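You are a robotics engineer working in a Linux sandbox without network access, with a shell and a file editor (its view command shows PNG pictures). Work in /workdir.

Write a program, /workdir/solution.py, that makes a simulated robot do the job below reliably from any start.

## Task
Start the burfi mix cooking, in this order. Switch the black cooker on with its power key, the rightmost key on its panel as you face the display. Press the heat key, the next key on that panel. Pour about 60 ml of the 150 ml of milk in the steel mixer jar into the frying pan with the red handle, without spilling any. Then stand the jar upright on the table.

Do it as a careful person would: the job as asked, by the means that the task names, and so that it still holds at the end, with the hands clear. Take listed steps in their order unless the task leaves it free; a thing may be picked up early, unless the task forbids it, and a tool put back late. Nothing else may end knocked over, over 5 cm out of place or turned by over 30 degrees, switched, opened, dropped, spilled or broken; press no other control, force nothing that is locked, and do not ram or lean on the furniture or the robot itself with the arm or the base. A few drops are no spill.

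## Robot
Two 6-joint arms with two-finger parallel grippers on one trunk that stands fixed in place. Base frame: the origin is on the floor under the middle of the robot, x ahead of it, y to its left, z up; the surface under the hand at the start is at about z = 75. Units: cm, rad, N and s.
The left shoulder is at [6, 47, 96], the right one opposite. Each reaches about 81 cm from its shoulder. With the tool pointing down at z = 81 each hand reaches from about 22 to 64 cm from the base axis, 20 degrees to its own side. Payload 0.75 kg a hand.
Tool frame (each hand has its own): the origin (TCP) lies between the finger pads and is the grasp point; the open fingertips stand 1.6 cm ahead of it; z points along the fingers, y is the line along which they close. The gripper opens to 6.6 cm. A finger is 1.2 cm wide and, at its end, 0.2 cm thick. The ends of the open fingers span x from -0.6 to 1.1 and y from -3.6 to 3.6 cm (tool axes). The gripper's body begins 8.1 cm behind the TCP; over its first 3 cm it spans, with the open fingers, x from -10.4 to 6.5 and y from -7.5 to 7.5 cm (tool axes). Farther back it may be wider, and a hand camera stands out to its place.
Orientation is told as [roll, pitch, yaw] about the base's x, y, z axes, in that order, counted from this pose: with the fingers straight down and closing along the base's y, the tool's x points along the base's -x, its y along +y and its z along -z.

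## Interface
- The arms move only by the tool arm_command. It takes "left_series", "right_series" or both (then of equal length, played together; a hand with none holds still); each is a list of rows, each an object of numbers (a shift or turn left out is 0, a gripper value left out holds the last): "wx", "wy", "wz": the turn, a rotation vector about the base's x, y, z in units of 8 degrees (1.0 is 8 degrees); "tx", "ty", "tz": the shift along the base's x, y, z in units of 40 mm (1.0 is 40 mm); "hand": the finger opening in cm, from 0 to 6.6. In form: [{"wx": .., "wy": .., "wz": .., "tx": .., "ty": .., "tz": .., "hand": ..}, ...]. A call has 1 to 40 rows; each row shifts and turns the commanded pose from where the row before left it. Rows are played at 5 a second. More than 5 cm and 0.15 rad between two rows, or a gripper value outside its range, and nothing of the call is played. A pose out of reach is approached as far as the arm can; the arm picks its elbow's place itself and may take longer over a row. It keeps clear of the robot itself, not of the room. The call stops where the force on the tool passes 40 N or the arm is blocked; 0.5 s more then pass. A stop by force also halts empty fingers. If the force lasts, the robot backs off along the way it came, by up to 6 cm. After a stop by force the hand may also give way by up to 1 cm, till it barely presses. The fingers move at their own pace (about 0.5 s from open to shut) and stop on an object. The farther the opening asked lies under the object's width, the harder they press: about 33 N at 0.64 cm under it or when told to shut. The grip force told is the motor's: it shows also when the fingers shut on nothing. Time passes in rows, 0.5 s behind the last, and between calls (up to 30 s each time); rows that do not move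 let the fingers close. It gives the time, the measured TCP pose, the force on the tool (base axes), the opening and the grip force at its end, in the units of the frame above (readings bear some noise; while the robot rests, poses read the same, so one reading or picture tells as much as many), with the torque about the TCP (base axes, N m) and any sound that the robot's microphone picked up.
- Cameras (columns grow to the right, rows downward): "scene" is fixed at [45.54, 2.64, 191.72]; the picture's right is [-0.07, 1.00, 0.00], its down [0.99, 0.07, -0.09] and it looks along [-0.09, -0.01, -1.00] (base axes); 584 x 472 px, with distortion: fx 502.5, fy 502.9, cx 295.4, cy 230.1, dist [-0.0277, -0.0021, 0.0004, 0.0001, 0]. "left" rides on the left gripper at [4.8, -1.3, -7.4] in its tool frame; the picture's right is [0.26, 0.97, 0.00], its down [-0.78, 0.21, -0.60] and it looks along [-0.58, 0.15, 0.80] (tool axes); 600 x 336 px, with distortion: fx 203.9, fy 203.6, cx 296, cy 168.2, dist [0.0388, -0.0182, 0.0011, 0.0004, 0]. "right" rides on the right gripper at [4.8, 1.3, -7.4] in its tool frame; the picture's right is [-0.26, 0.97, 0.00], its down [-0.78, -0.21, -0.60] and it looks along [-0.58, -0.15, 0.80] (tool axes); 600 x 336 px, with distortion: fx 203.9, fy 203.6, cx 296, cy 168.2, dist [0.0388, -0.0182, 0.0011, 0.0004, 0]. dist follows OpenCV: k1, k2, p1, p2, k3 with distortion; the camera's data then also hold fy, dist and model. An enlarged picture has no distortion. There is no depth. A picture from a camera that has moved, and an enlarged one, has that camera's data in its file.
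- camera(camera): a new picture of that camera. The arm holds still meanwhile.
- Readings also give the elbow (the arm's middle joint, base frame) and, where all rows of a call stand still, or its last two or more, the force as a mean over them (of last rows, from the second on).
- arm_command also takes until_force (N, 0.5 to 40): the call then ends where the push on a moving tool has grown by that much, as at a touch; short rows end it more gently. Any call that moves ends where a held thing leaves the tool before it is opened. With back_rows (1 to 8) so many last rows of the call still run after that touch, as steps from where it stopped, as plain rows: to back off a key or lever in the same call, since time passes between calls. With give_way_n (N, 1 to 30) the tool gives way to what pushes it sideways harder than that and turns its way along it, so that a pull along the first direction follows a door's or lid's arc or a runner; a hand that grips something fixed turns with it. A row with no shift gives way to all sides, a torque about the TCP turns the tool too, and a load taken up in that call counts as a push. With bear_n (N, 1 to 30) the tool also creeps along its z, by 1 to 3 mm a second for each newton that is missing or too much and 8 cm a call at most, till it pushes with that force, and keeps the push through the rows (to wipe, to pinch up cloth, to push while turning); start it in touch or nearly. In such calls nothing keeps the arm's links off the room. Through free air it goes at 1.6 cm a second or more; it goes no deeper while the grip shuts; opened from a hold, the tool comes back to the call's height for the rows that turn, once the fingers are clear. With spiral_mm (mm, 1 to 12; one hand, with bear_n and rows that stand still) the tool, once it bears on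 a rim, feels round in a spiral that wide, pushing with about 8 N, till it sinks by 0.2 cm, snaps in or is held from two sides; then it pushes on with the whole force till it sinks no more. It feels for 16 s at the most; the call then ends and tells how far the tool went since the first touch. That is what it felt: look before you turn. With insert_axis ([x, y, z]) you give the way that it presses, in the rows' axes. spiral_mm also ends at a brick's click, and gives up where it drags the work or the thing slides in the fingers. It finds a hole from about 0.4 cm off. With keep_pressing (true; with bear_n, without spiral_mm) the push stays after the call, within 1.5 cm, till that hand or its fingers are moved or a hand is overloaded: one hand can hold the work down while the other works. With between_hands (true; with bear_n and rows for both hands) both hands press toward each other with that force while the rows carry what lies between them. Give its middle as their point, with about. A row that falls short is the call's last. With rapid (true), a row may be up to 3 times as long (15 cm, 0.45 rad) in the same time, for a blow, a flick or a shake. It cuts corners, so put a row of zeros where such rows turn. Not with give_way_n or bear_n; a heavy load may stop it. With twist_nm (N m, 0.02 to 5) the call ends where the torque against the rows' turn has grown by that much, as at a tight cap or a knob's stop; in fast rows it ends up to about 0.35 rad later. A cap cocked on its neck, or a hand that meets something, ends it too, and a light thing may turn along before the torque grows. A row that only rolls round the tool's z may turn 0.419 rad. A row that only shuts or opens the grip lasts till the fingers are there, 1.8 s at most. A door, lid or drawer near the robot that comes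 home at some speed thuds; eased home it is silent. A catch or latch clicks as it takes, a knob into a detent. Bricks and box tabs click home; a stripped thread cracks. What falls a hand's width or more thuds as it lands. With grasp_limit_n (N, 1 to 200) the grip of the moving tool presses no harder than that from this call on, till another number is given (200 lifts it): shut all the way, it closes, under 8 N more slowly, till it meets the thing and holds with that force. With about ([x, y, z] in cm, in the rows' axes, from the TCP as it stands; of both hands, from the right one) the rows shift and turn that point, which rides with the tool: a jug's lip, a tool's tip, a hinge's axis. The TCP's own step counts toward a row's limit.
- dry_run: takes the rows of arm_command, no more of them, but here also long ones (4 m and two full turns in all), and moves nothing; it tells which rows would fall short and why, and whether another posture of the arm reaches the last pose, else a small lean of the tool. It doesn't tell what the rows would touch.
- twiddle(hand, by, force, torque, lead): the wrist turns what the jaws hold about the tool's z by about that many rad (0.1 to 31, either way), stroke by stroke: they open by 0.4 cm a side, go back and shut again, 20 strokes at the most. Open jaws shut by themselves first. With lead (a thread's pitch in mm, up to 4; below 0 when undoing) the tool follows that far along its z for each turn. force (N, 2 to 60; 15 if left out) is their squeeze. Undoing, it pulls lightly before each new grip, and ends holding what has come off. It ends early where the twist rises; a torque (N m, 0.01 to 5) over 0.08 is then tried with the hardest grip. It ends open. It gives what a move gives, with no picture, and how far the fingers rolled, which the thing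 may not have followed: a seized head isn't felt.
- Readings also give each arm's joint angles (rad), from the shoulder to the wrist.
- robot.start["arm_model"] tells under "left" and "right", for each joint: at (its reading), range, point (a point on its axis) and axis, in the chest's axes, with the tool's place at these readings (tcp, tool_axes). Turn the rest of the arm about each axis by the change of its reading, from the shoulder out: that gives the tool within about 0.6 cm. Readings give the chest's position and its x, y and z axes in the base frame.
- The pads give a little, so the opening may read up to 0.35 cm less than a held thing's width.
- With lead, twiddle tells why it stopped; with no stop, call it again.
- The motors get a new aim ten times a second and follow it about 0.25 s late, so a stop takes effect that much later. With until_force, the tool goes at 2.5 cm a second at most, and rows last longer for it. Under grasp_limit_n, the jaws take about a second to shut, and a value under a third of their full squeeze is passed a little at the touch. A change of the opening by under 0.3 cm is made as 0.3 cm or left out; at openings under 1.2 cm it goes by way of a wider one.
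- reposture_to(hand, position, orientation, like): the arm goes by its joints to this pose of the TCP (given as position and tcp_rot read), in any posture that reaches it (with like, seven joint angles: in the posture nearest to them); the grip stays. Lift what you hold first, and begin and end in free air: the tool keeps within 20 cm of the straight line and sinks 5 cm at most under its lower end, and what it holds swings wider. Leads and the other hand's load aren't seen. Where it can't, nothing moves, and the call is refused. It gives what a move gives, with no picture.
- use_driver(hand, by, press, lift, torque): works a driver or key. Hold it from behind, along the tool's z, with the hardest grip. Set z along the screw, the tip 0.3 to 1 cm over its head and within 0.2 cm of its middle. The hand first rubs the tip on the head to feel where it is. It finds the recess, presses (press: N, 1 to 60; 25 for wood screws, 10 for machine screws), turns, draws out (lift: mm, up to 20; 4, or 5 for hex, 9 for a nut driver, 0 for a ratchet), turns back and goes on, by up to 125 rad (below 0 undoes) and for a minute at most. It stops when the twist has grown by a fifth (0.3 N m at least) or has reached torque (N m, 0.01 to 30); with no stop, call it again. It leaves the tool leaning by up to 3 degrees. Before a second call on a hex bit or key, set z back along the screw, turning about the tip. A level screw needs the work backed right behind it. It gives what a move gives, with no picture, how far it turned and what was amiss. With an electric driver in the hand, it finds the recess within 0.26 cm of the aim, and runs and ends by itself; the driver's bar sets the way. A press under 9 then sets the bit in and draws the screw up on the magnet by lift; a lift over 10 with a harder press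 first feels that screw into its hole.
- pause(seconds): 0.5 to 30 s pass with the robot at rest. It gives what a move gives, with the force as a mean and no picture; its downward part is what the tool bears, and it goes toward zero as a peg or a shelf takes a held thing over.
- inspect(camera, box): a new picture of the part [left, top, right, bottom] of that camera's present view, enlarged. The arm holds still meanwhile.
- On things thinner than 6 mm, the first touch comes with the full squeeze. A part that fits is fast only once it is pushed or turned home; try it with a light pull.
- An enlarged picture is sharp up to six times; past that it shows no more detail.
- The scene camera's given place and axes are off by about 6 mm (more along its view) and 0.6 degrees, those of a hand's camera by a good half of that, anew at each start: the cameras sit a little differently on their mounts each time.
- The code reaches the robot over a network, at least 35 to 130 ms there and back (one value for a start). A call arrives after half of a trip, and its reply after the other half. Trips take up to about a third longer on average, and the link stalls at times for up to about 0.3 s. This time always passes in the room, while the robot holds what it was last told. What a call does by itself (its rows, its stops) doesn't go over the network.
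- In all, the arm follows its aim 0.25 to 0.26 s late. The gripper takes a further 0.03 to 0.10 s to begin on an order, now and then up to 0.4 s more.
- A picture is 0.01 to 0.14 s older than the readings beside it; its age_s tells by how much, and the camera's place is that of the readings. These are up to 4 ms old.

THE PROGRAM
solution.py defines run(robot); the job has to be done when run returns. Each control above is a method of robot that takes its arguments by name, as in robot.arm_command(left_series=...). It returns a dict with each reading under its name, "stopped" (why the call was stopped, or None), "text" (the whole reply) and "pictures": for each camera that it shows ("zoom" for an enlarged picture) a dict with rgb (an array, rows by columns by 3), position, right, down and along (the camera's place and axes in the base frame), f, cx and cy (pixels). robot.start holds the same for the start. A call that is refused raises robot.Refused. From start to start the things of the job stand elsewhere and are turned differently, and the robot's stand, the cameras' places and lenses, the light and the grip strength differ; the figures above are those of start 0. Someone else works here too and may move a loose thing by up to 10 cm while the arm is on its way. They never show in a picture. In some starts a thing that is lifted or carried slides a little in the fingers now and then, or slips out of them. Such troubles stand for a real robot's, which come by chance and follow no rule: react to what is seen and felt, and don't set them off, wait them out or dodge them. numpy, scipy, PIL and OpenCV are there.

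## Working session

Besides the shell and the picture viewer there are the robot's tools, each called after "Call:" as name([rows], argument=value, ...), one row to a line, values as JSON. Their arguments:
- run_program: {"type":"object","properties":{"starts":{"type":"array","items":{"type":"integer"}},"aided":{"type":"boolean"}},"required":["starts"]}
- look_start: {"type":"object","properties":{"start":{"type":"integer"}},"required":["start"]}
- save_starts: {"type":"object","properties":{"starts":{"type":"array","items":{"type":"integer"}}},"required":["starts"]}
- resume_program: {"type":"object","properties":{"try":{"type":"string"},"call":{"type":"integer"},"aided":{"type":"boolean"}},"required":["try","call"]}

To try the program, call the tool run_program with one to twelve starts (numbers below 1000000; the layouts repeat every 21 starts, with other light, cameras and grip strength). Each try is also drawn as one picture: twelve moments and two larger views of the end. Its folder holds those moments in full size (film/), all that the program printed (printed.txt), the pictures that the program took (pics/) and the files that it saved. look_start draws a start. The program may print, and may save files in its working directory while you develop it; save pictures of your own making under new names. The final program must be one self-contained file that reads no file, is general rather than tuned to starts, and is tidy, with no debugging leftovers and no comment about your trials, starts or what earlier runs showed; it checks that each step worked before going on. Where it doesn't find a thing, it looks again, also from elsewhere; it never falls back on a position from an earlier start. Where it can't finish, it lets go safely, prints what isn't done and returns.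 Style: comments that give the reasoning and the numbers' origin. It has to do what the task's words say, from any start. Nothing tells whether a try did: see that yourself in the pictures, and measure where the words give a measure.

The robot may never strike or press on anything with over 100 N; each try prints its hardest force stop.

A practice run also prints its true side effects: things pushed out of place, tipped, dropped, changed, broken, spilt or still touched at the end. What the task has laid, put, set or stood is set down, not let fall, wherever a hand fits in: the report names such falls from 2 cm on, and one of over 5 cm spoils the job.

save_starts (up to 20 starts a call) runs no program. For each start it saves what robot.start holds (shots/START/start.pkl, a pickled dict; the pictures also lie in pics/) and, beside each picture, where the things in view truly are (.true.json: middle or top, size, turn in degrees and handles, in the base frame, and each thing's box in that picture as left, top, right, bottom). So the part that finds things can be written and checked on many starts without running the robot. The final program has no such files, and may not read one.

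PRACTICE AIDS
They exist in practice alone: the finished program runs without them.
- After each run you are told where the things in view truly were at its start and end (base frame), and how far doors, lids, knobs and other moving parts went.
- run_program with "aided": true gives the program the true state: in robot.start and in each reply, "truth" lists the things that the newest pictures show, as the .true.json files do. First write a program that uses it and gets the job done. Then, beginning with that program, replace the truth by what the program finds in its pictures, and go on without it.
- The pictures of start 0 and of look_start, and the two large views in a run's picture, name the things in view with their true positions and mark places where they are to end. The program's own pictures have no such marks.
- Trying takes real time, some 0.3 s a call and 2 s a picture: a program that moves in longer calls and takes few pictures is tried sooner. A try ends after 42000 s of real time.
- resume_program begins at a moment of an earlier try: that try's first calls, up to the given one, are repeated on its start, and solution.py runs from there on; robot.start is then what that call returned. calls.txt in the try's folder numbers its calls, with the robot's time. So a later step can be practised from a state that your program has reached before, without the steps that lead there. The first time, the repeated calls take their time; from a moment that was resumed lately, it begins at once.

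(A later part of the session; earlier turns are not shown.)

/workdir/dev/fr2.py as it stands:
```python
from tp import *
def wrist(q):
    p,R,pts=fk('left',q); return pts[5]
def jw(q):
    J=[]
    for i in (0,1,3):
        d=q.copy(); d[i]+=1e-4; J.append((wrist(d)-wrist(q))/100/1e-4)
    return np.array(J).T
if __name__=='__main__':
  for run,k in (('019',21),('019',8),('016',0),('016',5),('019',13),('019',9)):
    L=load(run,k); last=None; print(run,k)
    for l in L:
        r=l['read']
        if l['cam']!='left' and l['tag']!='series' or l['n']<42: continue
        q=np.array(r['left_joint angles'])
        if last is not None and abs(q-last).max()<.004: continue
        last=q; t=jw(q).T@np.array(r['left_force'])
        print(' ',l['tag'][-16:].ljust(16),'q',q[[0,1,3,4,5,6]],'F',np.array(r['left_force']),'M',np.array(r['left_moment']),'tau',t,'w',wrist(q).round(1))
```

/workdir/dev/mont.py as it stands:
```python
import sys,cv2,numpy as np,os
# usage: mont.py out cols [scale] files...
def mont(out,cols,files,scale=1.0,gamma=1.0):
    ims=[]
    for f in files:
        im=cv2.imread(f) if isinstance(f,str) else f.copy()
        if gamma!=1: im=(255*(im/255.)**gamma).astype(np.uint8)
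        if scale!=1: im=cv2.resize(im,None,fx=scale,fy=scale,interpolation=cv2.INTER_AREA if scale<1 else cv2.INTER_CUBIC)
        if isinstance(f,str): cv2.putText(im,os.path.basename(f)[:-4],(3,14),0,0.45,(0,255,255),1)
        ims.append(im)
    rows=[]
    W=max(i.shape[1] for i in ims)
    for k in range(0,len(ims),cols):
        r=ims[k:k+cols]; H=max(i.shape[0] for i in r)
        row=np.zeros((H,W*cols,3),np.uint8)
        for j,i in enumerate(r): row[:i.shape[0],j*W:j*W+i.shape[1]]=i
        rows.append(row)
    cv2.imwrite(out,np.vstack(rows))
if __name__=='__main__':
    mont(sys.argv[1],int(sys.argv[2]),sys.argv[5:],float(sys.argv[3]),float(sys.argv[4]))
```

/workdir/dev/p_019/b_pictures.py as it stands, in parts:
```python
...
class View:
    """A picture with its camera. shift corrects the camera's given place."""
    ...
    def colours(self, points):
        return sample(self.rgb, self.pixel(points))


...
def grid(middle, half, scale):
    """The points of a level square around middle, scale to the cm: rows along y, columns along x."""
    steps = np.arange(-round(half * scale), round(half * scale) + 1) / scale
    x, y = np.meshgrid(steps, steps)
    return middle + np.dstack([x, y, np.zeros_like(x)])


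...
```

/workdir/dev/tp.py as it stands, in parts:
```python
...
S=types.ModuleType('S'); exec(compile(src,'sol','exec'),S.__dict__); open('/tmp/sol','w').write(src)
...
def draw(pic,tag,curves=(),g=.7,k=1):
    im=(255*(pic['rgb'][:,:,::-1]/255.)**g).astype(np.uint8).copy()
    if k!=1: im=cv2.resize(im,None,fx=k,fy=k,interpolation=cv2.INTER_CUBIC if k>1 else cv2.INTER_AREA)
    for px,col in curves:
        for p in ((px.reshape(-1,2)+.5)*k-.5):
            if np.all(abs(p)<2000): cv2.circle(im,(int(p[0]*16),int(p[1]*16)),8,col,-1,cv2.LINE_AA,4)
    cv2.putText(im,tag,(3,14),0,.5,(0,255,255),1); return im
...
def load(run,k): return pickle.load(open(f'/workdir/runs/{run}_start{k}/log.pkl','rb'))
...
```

```bash
cd /workdir/dev && ls && cat mk.sh && wc -l p/*.py && cat p/a_head.py p/g_pour.py
```

```text
a_.py
b.sh
base.py
e1.py
e2.py
e3.py
e4.py
e5.py
e6.py
e7.py
fr.py
fr2.py
fr3.py
hook.py
hook2.py
kin.py
lay.py
mk.sh
mkres.py
mont.py
p
p_019
p_old
pangeo.py
plan6.py
r1.py
r2.py
res_state.py
showlog.py
summ.py
t1.py
t10.py
t11.py
t2.py
t20.py
t21.py
t22.py
t23.py
t24.py
t25.py
t26.py
t27.py
t28.py
t29.py
t3.py
t30.py
t31.py
t32.py
t4.py
t5.py
t6.py
t7.py
t8.py
t9.py
tp.py
tv.py
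u1.py
u2.py
u3.py
u4.py
u5.py
u6.py
u7.py
u8.py
u9.py
v1.py
vis.py
x1.py
x2.py
x3.py
x4.py
x5.py
x6.py
#!/bin/sh
cd /workdir/dev; cat p/*.py "$@" > ../solution.py; python -m py_compile ../solution.py && echo built
   80 p/a_head.py
  147 p/b_pictures.py
  110 p/c_things.py
   67 p/d_jar.py
  119 p/e_arm.py
  128 p/f_keys.py
  219 p/g_pour.py
   58 p/h_run.py
  928 total
"""Switch the cooker on, press its heat key, pour 60 ml of milk into the pan, stand the jar up.

The right hand presses the keys with its shut fingertips. The left hand pinches the jar by its
wall, since the jar is wider than the gripper opens. The joints' readings are off by up to a
centimetre and some degrees, so the overhead camera only says roughly where things are: every
fine move is measured in the hand's own camera, and the milk is gauged there from its shoreline.

Units: cm, rad, N, ml. Lengths of things were measured in camera pictures.
"""
import cv2
import numpy as np
from scipy.spatial.transform import Rotation

UP = np.array([0.0, 0.0, 1.0])
TOOL_DOWN = np.diag([-1.0, 1.0, -1.0])      # the tool's axes at roll = pitch = yaw = 0
FINGERTIP = np.array([0.92, 0.0, 1.5])      # tool axes: the fingers' corner on the camera's side
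# Points on one finger (y from its inner face); it widens from the tip toward the gripper's body.
FINGER = np.array([FINGERTIP + corner for s in range(8) for corner in (
    (0.15 * s, 0, -s), (0.15 * s, 0.68 * s, -s), (-0.93 - 0.49 * s, 0.17 * s, -s), (-0.93 - 0.49 * s, 0.68 * s, -s))])
TABLE_Z = 75.0

# The cooker, in its own axes: x away from whoever faces the display, y to their left.
COOKER_HALF = np.array([18.8, 15.0])
GLASS_Z = TABLE_Z + 6.2
KEY_PAIR = np.array([-16.7, -11.35, 0.0])   # midway between the power key and the heat key
POWER, HEAT = -1.15, 1.15                   # their places along y from there
KEY_RING = 0.61                             # radius of the white ring printed on a key
DISPLAY = np.array([0.4, 11.35, 0.0])       # from KEY_PAIR

# The pan as it stands on the cooker.
PAN_R, PAN_Z = 12.75, GLASS_Z + 5.5         # rim
MIX_R, MIX_Z = 9.5, GLASS_Z + 1.5           # what lies in it
HANDLE_END, HANDLE_Z = 24.0, GLASS_Z + 8.3

# The jar. Its own axes start in the middle of its mouth, z up.
RIM_R, BEAD = 4.935, 0.115                  # the rolled rim: middle line and half thickness
JAR_H, FOOT_R = 10.1, 4.4
WALL_R, TAPER, DEPTH = 4.93, 0.103, 7.11    # the inside: radius at the mouth, loss per cm, depth

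POUR_ML = 60.0
ENOUGH = 10.0                               # a shortfall under this isn't worth a second pour
PARK_Z = TABLE_Z + 29


class Trouble(Exception):
    """A step can't be finished."""


class Slipped(Trouble):
    """The jar has left the fingers."""


def turn(vector):
    return Rotation.from_rotvec(vector).as_matrix()


def turn_of(matrix):
    return Rotation.from_matrix(matrix).as_rotvec()


def length(vector):
    return np.linalg.norm(vector, axis=-1)


def unit(vector):
    return vector / length(vector)[..., None]


def level(angle):
    """The level unit vector(s) of that bearing."""
    return np.stack([np.cos(angle), np.sin(angle), np.zeros_like(angle)], -1)


def bearing(vector):
    return np.arctan2(vector[1], vector[0])


RING = level(np.linspace(0, 2 * np.pi, 160, endpoint=False))


# --------------------------------------------------------------------------------------- jar

# The jar's axes and mouth in the tool's, as it is taken. The pads lie flat on the wall, which
# flares by 5 degrees; 8 degrees of lean toward the camera bring the wrist nearer when pouring.
TAKEN_AXES = turn([np.radians(-5), 0, 0]) @ turn([0, np.radians(-8), 0]) @ TOOL_DOWN
PINCH = np.array([0.2, 0.0, -1.6])          # where the rim passes between the fingers
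TAKEN_MOUTH = PINCH - RIM_R * TAKEN_AXES[:, 1]
LIP = level(np.radians(-35))                # jar axes: the side that pours, opposite the camera
VANTAGE = np.array([-5.0, 0.0, 14.0])       # from the mouth: the camera sees it clear of the fingers

SHOULDER = np.array([6.0, 47.0, 96.0])
WRIST = np.array([0.0, 0.0, -20.0])         # tool axes
WRIST_REACH = 54.0                          # farther out, friction alone reads as the 40 N that stop the arm
SAG = 3.7                                   # how far the loaded arm stays below a rising command

# Heights of the jar's lowest point, as commanded.
CARRY_Z = HANDLE_Z + 1.5 + SAG
GAUGE_Z = HANDLE_Z + 2.5
POUR_Z = PAN_Z + 3.5                        # clear of the pan, and no higher, or the milk splashes

CARRY_TILT = 0.15
GAUGE_TILTS = np.radians([24, 20, 16])      # the shoreline shows whole, well below the lip
BRINK = np.radians(9)                       # so far short of brim full, nothing slops over
POUR_RATE = np.radians(12)                  # a second; a trickle would cling to the outside
HELD_BACK = 25.0                            # the milk stands 3 mm over the lip, on 42 square cm


def wrist_of(place, axes):
    """Where the wrist is from the shoulder."""
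    return place + axes @ WRIST - SHOULDER


class Jar:
    """The jar as one hand sees, takes, tips and sets it down."""

    def __init__(self, arm):
        self.arm = arm
        self.ml = 150.0                     # the task's figure until it is gauged
        self.stood = None                   # its mouth and axes on the table, base frame
        self.taken = None                   # the tool's axes as it was taken; None unless held
        self.mouth = self.axes = None       # while it is held, in the tool's frame
        self.up = UP                        # true up, in the frame of the readings
        self.has_run = False                # whether it was tipped since it was last taken

    # Standing on the table.

    def locate(self):
        """Find the standing jar, first where it was last, and gauge its milk."""
        if self.stood:
            if self.inspect(self.stood[0]):
                return
            self.arm.park()
        for view in views_of_worktop(self.arm):
            for guess, score in find_jars(view, *WORKTOP):
                if score > 0.7 and length(guess[:2] - SHOULDER[:2]) < 55 and self.inspect(guess):
                    return
        raise Trouble("the jar wasn't found standing upright on the table")

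    def inspect(self, guess):
        """Look at the spot from 20 cm, askew, and measure the jar if it is there or nearby."""
        arm = self.arm
        arm.move(guess + VANTAGE, TOOL_DOWN, 20, [6.6])
        candidates = find_jars(arm.look(), guess, 16)
        for mouth, _ in sorted(candidates, key=lambda c: 0.01 * length(c[0] - guess) - c[1]):
            if length(mouth - guess) > 4:
                guess = mouth
                arm.move(guess + VANTAGE, TOOL_DOWN)
                mouth = find_jars(arm.look(), guess, 5)[0][0]
            if self.gauge(mouth):
                return True
        return False

    def gauge(self, mouth):
        """Measure the jar that stands about there, and its milk. False if there is none."""
        for seconds in (2, 2, 3, 0):
            view = self.arm.look(mouth + 7 * RING)
            mouth, axes, score = fit_rim(view, mouth, np.eye(3), 0.8, 0.05)
            if score < 1.0 or abs(mouth[2] - TABLE_Z - JAR_H) > 2.5:
                return False
            ml, _, score = fit_milk(view, mouth, axes, self.ml, axes[:, 2], 35, 0.01)
            if score > 1.45 or not seconds:
                break
            self.arm.wait(seconds)          # a sloshing shoreline is ragged, and reads low
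        if score > 0.9:
            self.stood, self.ml = (mouth, axes), ml
        return score > 0.9

    def follow(self):
        """Measure the standing jar again from near by. False if it is no longer there."""
        view = self.arm.look(self.stood[0] + 6.5 * RING)
        mouth, axes, score = fit_rim(view, *self.stood, 0.6, 0.02)
        there = score > 1.0 and length(mouth - self.stood[0]) < 3
        if there:
            self.stood = mouth, axes
        return there

    def take(self):
        """Pinch the wall and lift the jar. False, with the hand clear, if the pinch fails."""
        arm = self.arm
        self.has_run = False
        axes = self.stood[1] @ TAKEN_AXES.T
        arm.move(self.stood[0] - axes @ TAKEN_MOUTH + 5.5 * UP, axes, 10)
        for height in (1.0, 0.0):
            if not self.follow():
                break
            place, _ = arm.corrected(self.stood[0] - axes @ TAKEN_MOUTH + height * UP, axes)
            if not arm.play(arm.path(place, axes, 5)):
                break
        else:
            # Shut slowly: a knock on the wall sets the milk sloshing.
            arm.grip(*np.arange(6.0, 1.0, -0.35), 0, 0, 0, 0)
            if 0.1 < arm.read("width") < 1.0:
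                place, self.taken = arm.pose()
                self.mouth, self.axes = (self.stood[0] - place) @ self.taken, self.taken.T @ self.stood[1]
                self.up = self.stood[1][:, 2]
                self.carry(arm.aim[0] + (CARRY_Z - TABLE_Z) * UP, arm.aim[1], 8)
                self.check_hold()
                return True
        self.let_go()
        return False

    def let_go(self):
        arm = self.arm
        arm.grip(*np.linspace(max(1.2, arm.read("width")), 6.6, 7))
        self.taken = None
        arm.move(arm.aim[0] + 8 * UP, arm.aim[1], 8)

    # In the hand.

    def check_hold(self):
        """Measure how the jar sits in the fingers, for it may slide and turn about the pinch."""
        place, axes = self.arm.pose()
        if self.arm.read("width") < 0.1:
            raise Slipped("the jar slipped out of the fingers")
        mouth, frame = place + axes @ self.mouth, axes @ self.axes
        view = self.arm.look(mouth + 5.2 * RING @ frame.T)
        fits = [fit_rim(view, mouth, frame, doubt, lean, hinge=place + axes @ PINCH)
                for doubt, lean in ((0.2, 0.03), (0.5, 0.1))]
        mouth, frame, _ = max(fits, key=lambda fit: fit[2])
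        self.mouth, self.axes = (mouth - place) @ axes, axes.T @ frame
        return view, mouth, frame

    def tilt(self):
        return float(np.arccos(self.up @ self.arm.pose()[1] @ self.axes[:, 2]))

    def tipped(self, pan, tilt, height, reach=WRIST_REACH):
        """The command that tips the jar over the pan, or as near to it as the wrist's reach allows.

        The wrist lies beyond the mouth, so the mouth points to the shoulder's side, and the more
        toward it the more room the last joint gains by the tilt. The foot stays 8 cm behind the
        pan's middle: the stream falls in the middle, and what runs down the outside drips within
        the pan too.
        """
        way = bearing(SHOULDER - pan) - np.radians(64) + 0.35 * tilt
        frame = turn(np.cross(UP, self.up)) @ turn(way * UP) @ turn([0, tilt, 0]) @ turn(-bearing(LIP) * UP)
        axes = frame @ self.axes.T
        # The standing jar showed the readings' error in height; the pan is twice as far out.
        height += 2 * np.clip(self.stood[0][2] - JAR_H - TABLE_Z, -0.7, 1.3) - 0.5
        foot = np.r_[pan[:2], height] - 8.0 * level(way)
        place = foot - frame @ (FOOT_R * LIP - JAR_H * UP) - axes @ self.mouth
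        out = wrist_of(place, axes)
        beyond = length(out[:2]) - np.sqrt(reach ** 2 - out[2] ** 2)
        return place - max(beyond, 0) * level(bearing(out)), axes

    def carry(self, place, axes, speed=9):
        self.arm.move(place, axes, speed, pivot=self.mouth - JAR_H / 2 * self.axes[:, 2])

    def pour(self, pan, ml):
        """Tip the jar to where it holds that much less, let it run, and right it again."""
        arm = self.arm
        peak, brink = tilt_holding(self.ml - ml - HELD_BACK), tilt_holding(self.ml) - BRINK
        for doubt in (1.5, 4.5):
            # Someone may have moved the pan; with the arm beside it, it shows badly or not at all.
            seen = find_pan(overhead(arm.robot))
            if seen and doubt < length(seen[0] - pan) < 13:
                pan = seen[0]
            # With the elbow still, the shoulder only sinks as the jar tips, and so hardly lags.
            reach = length(wrist_of(*self.tipped(pan, peak, POUR_Z)))
            self.carry(*self.tipped(pan, CARRY_TILT, CARRY_Z, reach))
        # The readings are degrees off, so the level is taken from the milk, once it lies still.
        for tilt in GAUGE_TILTS:
            self.carry(*self.tipped(pan, tilt, GAUGE_Z, reach))
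            arm.wait(2)
            _, self.up, score = fit_milk(*self.check_hold(), self.ml, self.up, 1, 0.06)
            if score > 1.35:                # a still shoreline gives 1.4 and more
                break
        self.carry(*self.tipped(pan, brink, POUR_Z + 1, reach), 6)
        aim = peak + brink - self.tilt()    # the wrist's lag stays the same from here on
        rows = [self.tipped(pan, brink + f * (aim - brink), POUR_Z + max(1 - 2 * f, 0), reach)
                for f in ease(round(5 * (aim - brink) / POUR_RATE))]
        self.ml, self.has_run = self.ml - ml, True
        # On the way back the shoulder reverses, so its command has to lead by the sag at once. The
        # elbow opens meanwhile, for then the two joints' frictions cancel in the force reading.
        back = [self.tipped(pan, aim + f * (CARRY_TILT - aim),
                            np.interp(f, [0, 0.12, 1], [POUR_Z, POUR_Z + SAG, CARRY_Z]),
                            WRIST_REACH + 1.5 * np.sqrt(f)) for f in ease(16) ** 0.7]
        if not arm.play(rows + rows[-1:] * 2 + back):
            self.carry(*back[-1], 7)

    def above_spot(self, height):
        """The tool's pose with the jar upright, that high over where it stood."""
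        axes = turn(np.cross(self.taken @ self.axes[:, 2], self.stood[1][:, 2])) @ self.taken
        return self.stood[0] - axes @ self.mouth + height * UP, axes

    def stand(self):
        """Set the jar down where it stood and open the fingers once the table bears it."""
        arm = self.arm
        self.carry(*self.above_spot(CARRY_Z - TABLE_Z), 14)
        self.check_hold()
        self.carry(*self.above_spot(4), 12)
        self.carry(*arm.corrected(*self.above_spot(1.5)), 5)
        free_lag, free_force = arm.pose()[0][2] - arm.aim[0][2], arm.read("force")[2]
        for _ in range(10):
            arm.play([(arm.aim[0] - 0.5 * UP, arm.aim[1])])
            if arm.pose()[0][2] - arm.aim[0][2] - free_lag > 0.75 or arm.read("force")[2] - free_force > 8:
                break
        self.let_go()
```

```bash
cd /workdir/dev && cat p/h_run.py && cat t31.py hook2.py; ls /workdir
```

```text
# --------------------------------------------------------------------------------------- job

def add_milk(jar, pan):
    """Pour, stand the jar and gauge it on the table; again while too little has run out."""
    poured = extra = 0.0
    jar.locate()
    for _ in range(6):
        before = jar.ml
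        if before < POUR_ML - poured + 10:
            raise Trouble(f"only {before:.0f} ml are left in the jar")
        try:
            if jar.take():
                jar.pour(pan, POUR_ML - poured + extra)
                jar.stand()
        except Slipped:
            print("The jar slipped out of the fingers; milk may have been spilled.")
            jar.taken = None
            jar.arm.park()
        jar.locate()
        if jar.has_run:
            poured += before - jar.ml
            if poured > POUR_ML - ENOUGH:
                return poured
            # The readings' share in a shortfall will recur, a slide in the fingers won't.
            extra += min((POUR_ML - poured) / 2, 4)
    raise Trouble(f"only {poured:.0f} ml have been poured")


def withdraw(jar, arms):
    """Stand the jar if it is still held, and take the hands out of the way."""
    for arm in arms:
        try:
            if arm is jar.arm and jar.taken is not None:
                jar.stand()
            arm.park()
        except (Trouble, arm.robot.Refused) as trouble:
            print(f"The {arm.side} hand couldn't withdraw: {trouble}.")


def run(robot):
    left, right = Arm(robot, "left"), Arm(robot, "right")
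    jar = Jar(left)
    to_do = ["switching the cooker on", "pressing the heat key", "pouring the milk and standing the jar"]
    try:
        for arm in (left, right):
            arm.park()
            arm.find_fingers()
        pan, keys, yaw = survey(right)
        panel = Panel(right, pan, keys, yaw)
        for key in (POWER, HEAT):
            panel.press(key)
            to_do.pop(0)
        panel.leave()
        poured = add_milk(jar, pan[0])
        print(f"Both keys were pressed, {poured:.0f} ml were poured, and the jar stands upright.")
    except (Trouble, robot.Refused) as trouble:
        withdraw(jar, (left, right))
        print(f"Stopped, because {trouble}. Not done: {', '.join(to_do)}.")
from tp import *
import fr2
run=sys.argv[1]; ims=[]
for k in map(int,sys.argv[2:]):
    L=load(run,k); pan=truepan(k%21)*[1,1,0]
    sp=[l['fits'][0][1][0] for l in L if l['tag']=='survey' and l['fits']][0]
    stood=[l for l in L if l['tag']=='take.follow'][1]['fits'][0][1][:2]
    g=[o for l in L if l['tag']=='locate.gauge' for n,o in l['fits'] if n=='fit_milk']
    print(f"== {k:2d} zerr {stood[0][2]-85.1:5.1f} panerr {(sp-pan)[:2].round(1)} gauges",[(round(o[0]),round(o[2],2)) for o in g])
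    for l in L:
        if l['tag']=='pour.check_hold':
            p,R=lpose(l); m,F,q=max([o for n,o in l['fits'] if n=='fit_rim'],key=lambda f:f[2]); up=[o for n,o in l['fits'] if n=='fit_milk'][0]
            mouth,axes=(m-p)@R,R.T@F; s=f"   gauge est {np.degrees(np.arccos(up[1]@F[:,2])):.1f} q {q:.2f} {up[2]:.2f} up {np.degrees(up[1][:2]).round(1)}"
        elif l['tag']=='peak':
            p,R=lpose(l); s=f"   peak est {l['tilt']:.1f} lag {(p-l['aim'][0]).round(1)} F {np.linalg.norm(l['read']['left_force']):.0f} t {l['read']['time']:.1f}"
        else: continue
        if l['truth']:
            j=thing(l,'mixer jar'); Fr=R@axes; way=S.bearing(Fr[:,2]); Ft=S.turn(way*S.UP)@S.turn([0,np.radians(j['tilt']),0]); c=np.array(j['centre']); cr=p+R@mouth-5.05*Fr[:,2]
            s+=f" | T {j['tilt']} foot {(c+Ft@[4.4,0,-5.1]-pan).round(1)} lip {(c+Ft@[5,0,5.1]-pan).round(1)} true-read {(c-cr).round(1)}"
        print(s)
    for l in [l for l in L if l['tag']=='after'][:1]+L[-1:]:
        v=S.View(l['pic']); im=v.colours(S.grid(sp,20,7.5)); im=np.clip(im*150/np.percentile(im[...,0],75),0,255); ims.append(draw(dict(rgb=im),f"{k} {l['tag']}",g=.9))
mont('/workdir/view/a.png',6,ims)


# ---- dev hook
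import pickle,sys
np.set_printoptions(precision=2, suppress=True, linewidth=200)
LOG=[]
def where():
    f=sys._getframe(2); o=[]
    while f:
        n=f.f_code.co_name
        if n in('survey','press','locate','gauge','follow','take','check_hold','find_up','pour','stand','withdraw','find_fingers') and n not in o: o.append(n)
        f=f.f_back
    return '.'.join(o[::-1])
class Spy:
    def __init__(s,r): s.r=r; s.start=r.start; s.Refused=r.Refused; s.last=r.start; s.truth={t['name']:t for t in r.start.get('truth',[])}; s.n=0
    def __getattr__(s,name):
        def call(**kw):
            r=getattr(s.r,name)(**kw); s.n+=1; tag=where()
            for t in r.get('truth',[]): s.truth[t['name']]=t
            if 'left_position' in r: s.last=r
            for c,p in r.get('pictures',{}).items():
                LOG.append(dict(tag=tag,n=s.n,cam=kw.get('camera'),pic=p,read={k:v for k,v in s.last.items() if k not in('pictures','text','truth','arm_model')},truth=r.get('truth'),fits=[]))
            if r.get('stopped') and 'until_force' not in kw or 'out of reach' in r.get('text',''): print('!!',s.n,tag,r['stopped'] or 'reach')
            if name=='arm_command' and sys._getframe(2).f_code.co_name=='pour': s.after=3
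            if name=='arm_command' and s.__dict__.get('after'):
                s.after-=1; overhead(s,[l['fits'][0][1][0] for l in LOG if l['tag']=='survey' and l['fits']][0]+22*RING); LOG[-1]['tag']='after'; LOG.pop(-2)
            return r
        return call
def logged(f):
    def g(*a,**k):
        o=f(*a,**k); LOG[-1]['fits'].append((f.__name__,o)); return o
    return g
fit_rim,fit_milk,find_pan=map(logged,(fit_rim,fit_milk,find_pan))
JAR=[]; _init=Jar.__init__
def _i(s,a): JAR.append(s); _init(s,a)
Jar.__init__=_i
_run=run
def run(robot):
    spy=Spy(robot)
    try: _run(spy); overhead(spy,[l['fits'][0][1][0] for l in LOG if l['tag']=='survey' and l['fits']][0]+22*RING)
    finally: pickle.dump(LOG,open('log.pkl','wb'))
__pycache__
dev
pics
runs
shots
solution.py
start0
view
```

```bash
cd /workdir/dev && python t31.py 023 5 26 47 152 10 31 13 21; ls ../runs/023*
```

```text
==  5 zerr   0.7 panerr [ 1.5 -0.1] gauges [(150, 1.55), (94, 1.63)]
   gauge est 20.7 q 1.56 1.42 up [2.4 3.8] | T 20 foot [-9.2  4.4 92. ] lip [ -8.2   8.4 101.4] true-read [ 0.4  0.2 -0.7]
== 26 zerr   0.9 panerr [ 1.8 -0.1] gauges [(148, 1.77), (95, 1.83)]
   gauge est 19.8 q 1.71 1.84 up [2.1 3.3] | T 20 foot [-9.   4.7 91.9] lip [ -8.1   8.6 101.3] true-read [ 0.5  0.1 -0.8]
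== 47 zerr   0.8 panerr [0.1 1.6] gauges [(148, 1.95), (91, 1.97)]
   gauge est 20.2 q 1.77 1.88 up [2.1 3.1] | T 20 foot [-11.1   6.9  92.2] lip [-10.3  10.8 101.6] true-read [ 0.4  0.2 -0.7]
== 152 zerr   0.9 panerr [ 1.1 -0.4] gauges [(150, 1.65), (93, 1.67)]
   gauge est 20.6 q 1.58 1.62 up [2.  3.6] | T 20 foot [-9.5  4.2 92.1] lip [ -8.4   8.2 101.5] true-read [ 0.4  0.2 -0.8]
== 10 zerr   0.5 panerr [ 0.2 -0.7] gauges [(150, 1.56), (89, 1.56)]
   gauge est 19.5 q 1.45 1.50 up [0.6 3.4] | T 19 foot [-10.8   2.6  91.6] lip [-10.5   6.5 101.1] true-read [ 0.3  0.3 -0.6]
== 31 zerr   0.6 panerr [-0.4 -1. ] gauges [(149, 1.68), (84, 1.74)]
   gauge est 20.3 q 1.59 1.48 up [0.9 3. ] | T 20 foot [-11.8   2.   91.6] lip [-11.7   6.1 101. ] true-read [ 0.2  0.1 -0.6]
== 13 zerr   0.3 panerr [ 0.9 -1.1] gauges [(149, 1.83), (83, 1.82)]
   gauge est 23.9 q 1.86 1.51 up [-2.6  1.2] | T 24 foot [-10.3   1.1  91. ] lip [ -9.9   5.8 100. ] true-read [-0.1  0.5 -0.7]
== 21 zerr   1.0 panerr [-1.1  2.1] gauges [(150, 1.69), (100, 1.78), (93, 1.72)]
   gauge est 21.7 q 1.59 1.57 up [4.1 2.1] | T 21 foot [-11.5   6.9  92.7] lip [ -9.9  10.8 102. ] true-read [ 0.2 -0.5 -0.5]
   gauge est 25.1 q 1.43 1.24 up [4.  2.5] | T 25 foot [-11.2   5.6  93.3] lip [ -9.4  10.1 102.3] true-read [ 0.1 -0.5 -0.7]
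   gauge est 21.9 q 1.50 1.31 up [3.4 1.6] | T 21 foot [-11.4   7.2  92.7] lip [ -9.6  11.  102. ] true-read [ 0.2 -0.4 -0.6]
   gauge est 17.7 q 1.51 1.50 up [3.3 1. ] | T 16 foot [-11.8   8.5  92.4] lip [-10.1  11.5 102. ] true-read [ 0.3 -0.5 -0.5]
../runs/023_start10:
calls.txt
film
film.png
log.pkl
pics
printed.txt
solution.py

../runs/023_start13:
calls.txt
film
film.png
log.pkl
pics
printed.txt
solution.py

../runs/023_start152:
calls.txt
film
film.png
log.pkl
pics
printed.txt
solution.py

../runs/023_start21:
calls.txt
film
film.png
log.pkl
pics
printed.txt
solution.py

../runs/023_start26:
calls.txt
film
film.png
log.pkl
pics
printed.txt
solution.py

../runs/023_start31:
calls.txt
film
film.png
log.pkl
pics
printed.txt
solution.py

../runs/023_start47:
calls.txt
film
film.png
log.pkl
pics
printed.txt
solution.py

../runs/023_start5:
calls.txt
film
film.png
log.pkl
pics
printed.txt
solution.py
```

View /workdir/view/a.png

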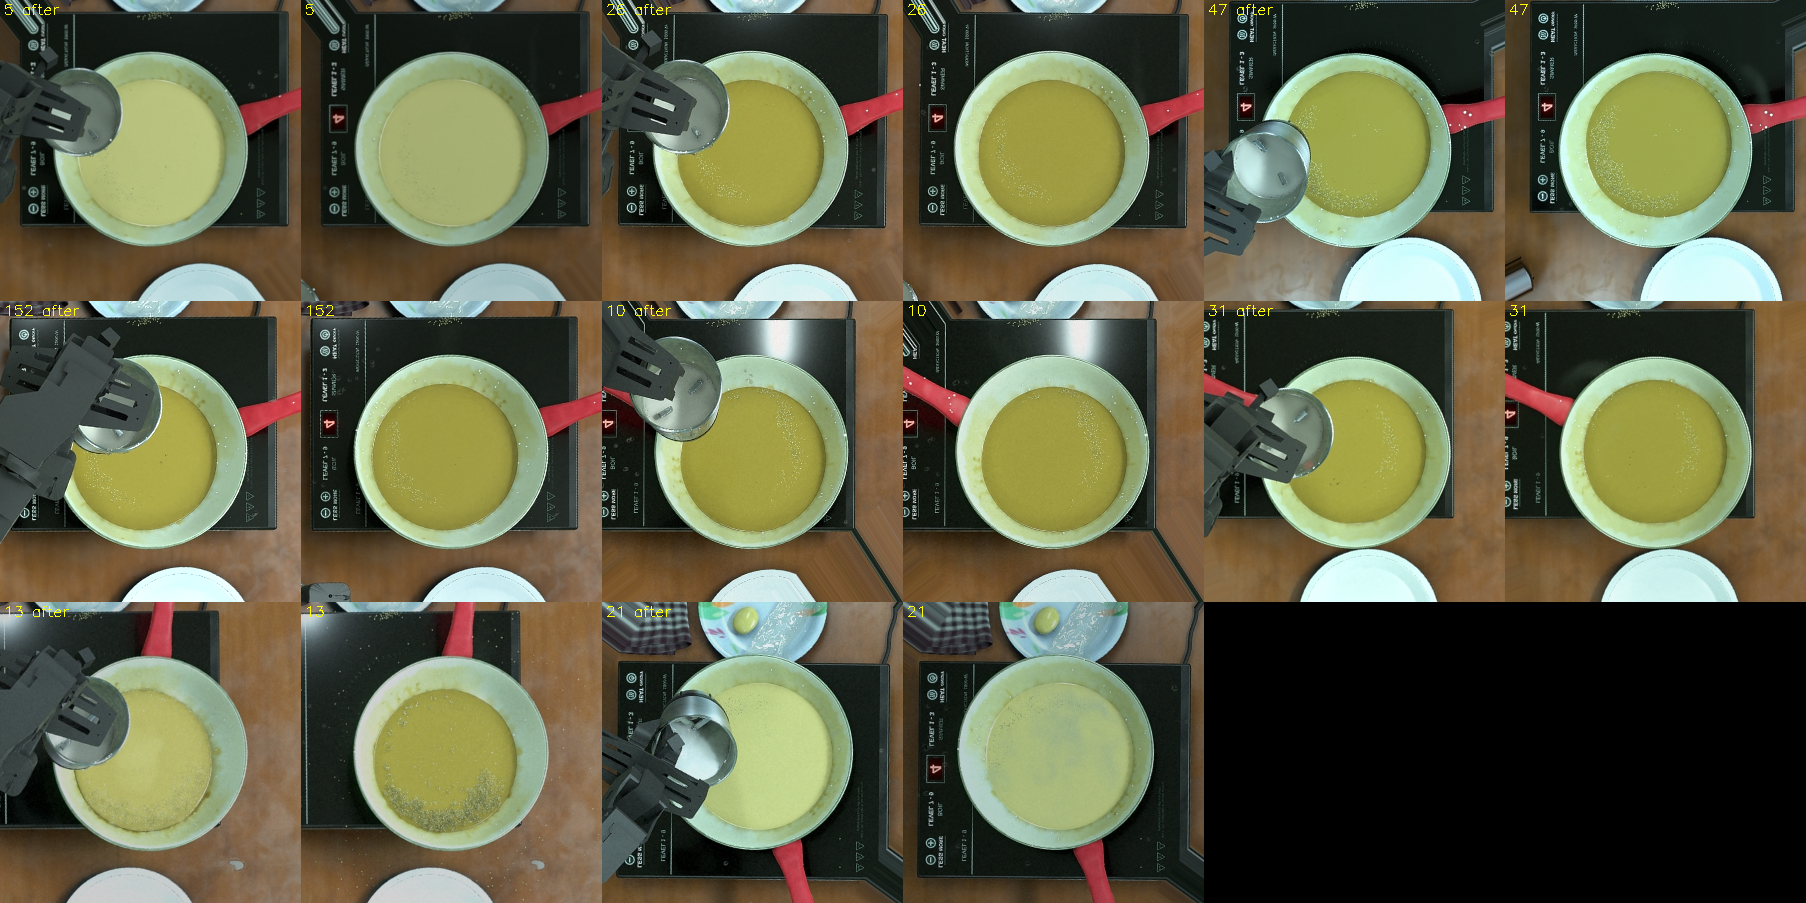

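```bash
cd /workdir/dev; cat tp.py; tail -32 ../runs/023_start13/calls.txt | cut -c1-150
```

```text
import glob,types,pickle,sys,time,os
import numpy as np,cv2
from kin import truth,start,bowl,rpy,ik,fk
from mont import mont
np.set_printoptions(precision=2, suppress=True, linewidth=170)
src=''.join(open(f).read() for f in sorted(glob.glob('/workdir/dev/p/*.py')))
S=types.ModuleType('S'); exec(compile(src,'sol','exec'),S.__dict__); open('/tmp/sol','w').write(src)
def logs(run): return pickle.load(open(glob.glob(f'/workdir/runs/{run}*/log.pkl')[0],'rb'))
def draw(pic,tag,curves=(),g=.7,k=1):
    im=(255*(pic['rgb'][:,:,::-1]/255.)**g).astype(np.uint8).copy()
    if k!=1: im=cv2.resize(im,None,fx=k,fy=k,interpolation=cv2.INTER_CUBIC if k>1 else cv2.INTER_AREA)
    for px,col in curves:
        for p in ((px.reshape(-1,2)+.5)*k-.5):
            if np.all(abs(p)<2000): cv2.circle(im,(int(p[0]*16),int(p[1]*16)),8,col,-1,cv2.LINE_AA,4)
    cv2.putText(im,tag,(3,14),0,.5,(0,255,255),1); return im
def thing(l,n): return [t for t in l['truth'] if t['name']==n][0]
def load(run,k): return pickle.load(open(f'/workdir/runs/{run}_start{k}/log.pkl','rb'))
def lpose(l):
    r=l['read']; return np.array(r['left_position']),S.Rotation.from_euler('xyz',r['left_tcp_rot']).as_matrix()@S.TOOL_DOWN
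def mount_of(L):
    l=[l for l in L if l['cam']=='left' and 'dist' in l['pic']][1]; p,R=lpose(l)
    return -S.fit_fingers(S.View(l['pic']),p,R,l['read']['left_width'])[0]
def lview(l,mount):
    p,R=lpose(l); v=S.View(l['pic'],R@mount)
    for side in(-1,1): v.cover(p+((S.FINGER[S.FINGER[:,2]>-5]+[.1,l['read']['left_width']/2,0])*[1,side,1])@R.T)
    return v
def truepan(k):
    T=truth(k); T=list(T.values()) if isinstance(T,dict) else T
    t=[x for x in T if x['name']=='frying pan'][0]
    return np.r_[t['centre'][:2],S.PAN_Z]+S.turn([0,0,np.radians(t['yaw'])])@[-5.75,-1.05,0]
50 58.8 s arm_command
51 58.8 s inspect
52 59.1 s camera
53 67.0 s arm_command
54 67.0 s camera
55 68.1 s arm_command
56 70.0 s arm_command
57 72.6 s pause
58 72.6 s inspect
59 74.9 s arm_command
60 81.2 s arm_command
61 81.3 s camera
62 81.4 s inspect
63 86.6 s arm_command
64 86.7 s camera
65 86.8 s inspect
66 86.9 s inspect
67 89.9 s arm_command
68 90.0 s camera
69 90.0 s inspect
70 91.8 s arm_command
71 92.6 s arm_command
72 93.4 s arm_command
73 94.2 s arm_command
74 95.0 s arm_command
75 97.3 s arm_command
76 99.5 s arm_command
77 101.1 s arm_command
78 101.2 s camera
79 101.3 s inspect
80 101.6 s camera
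81 101.7 s inspect
```

```bash
cd /workdir/dev && cat > t33.py <<'E'
from tp import *
run=sys.argv[1]; ims=[]
for k in map(int,sys.argv[2:]):
    L=load(run,k)
    sp=[l['fits'][0][1][0] for l in L if l['tag']=='survey' and l['fits']][0]
    for l in [l for l in L if l['tag']=='after']+L[-1:]:
        v=S.View(l['pic']); im=v.colours(S.grid(sp,20,11)); im=np.clip(im*150/np.percentile(im[...,0],75),0,255); ims.append(draw(dict(rgb=im),f"{k} {l['tag']} t={l['read']['time']:.1f}",g=.9))
mont('/workdir/view/a.png',4,ims)
E
python t33.py 023 13
```

```text
(no output)
```

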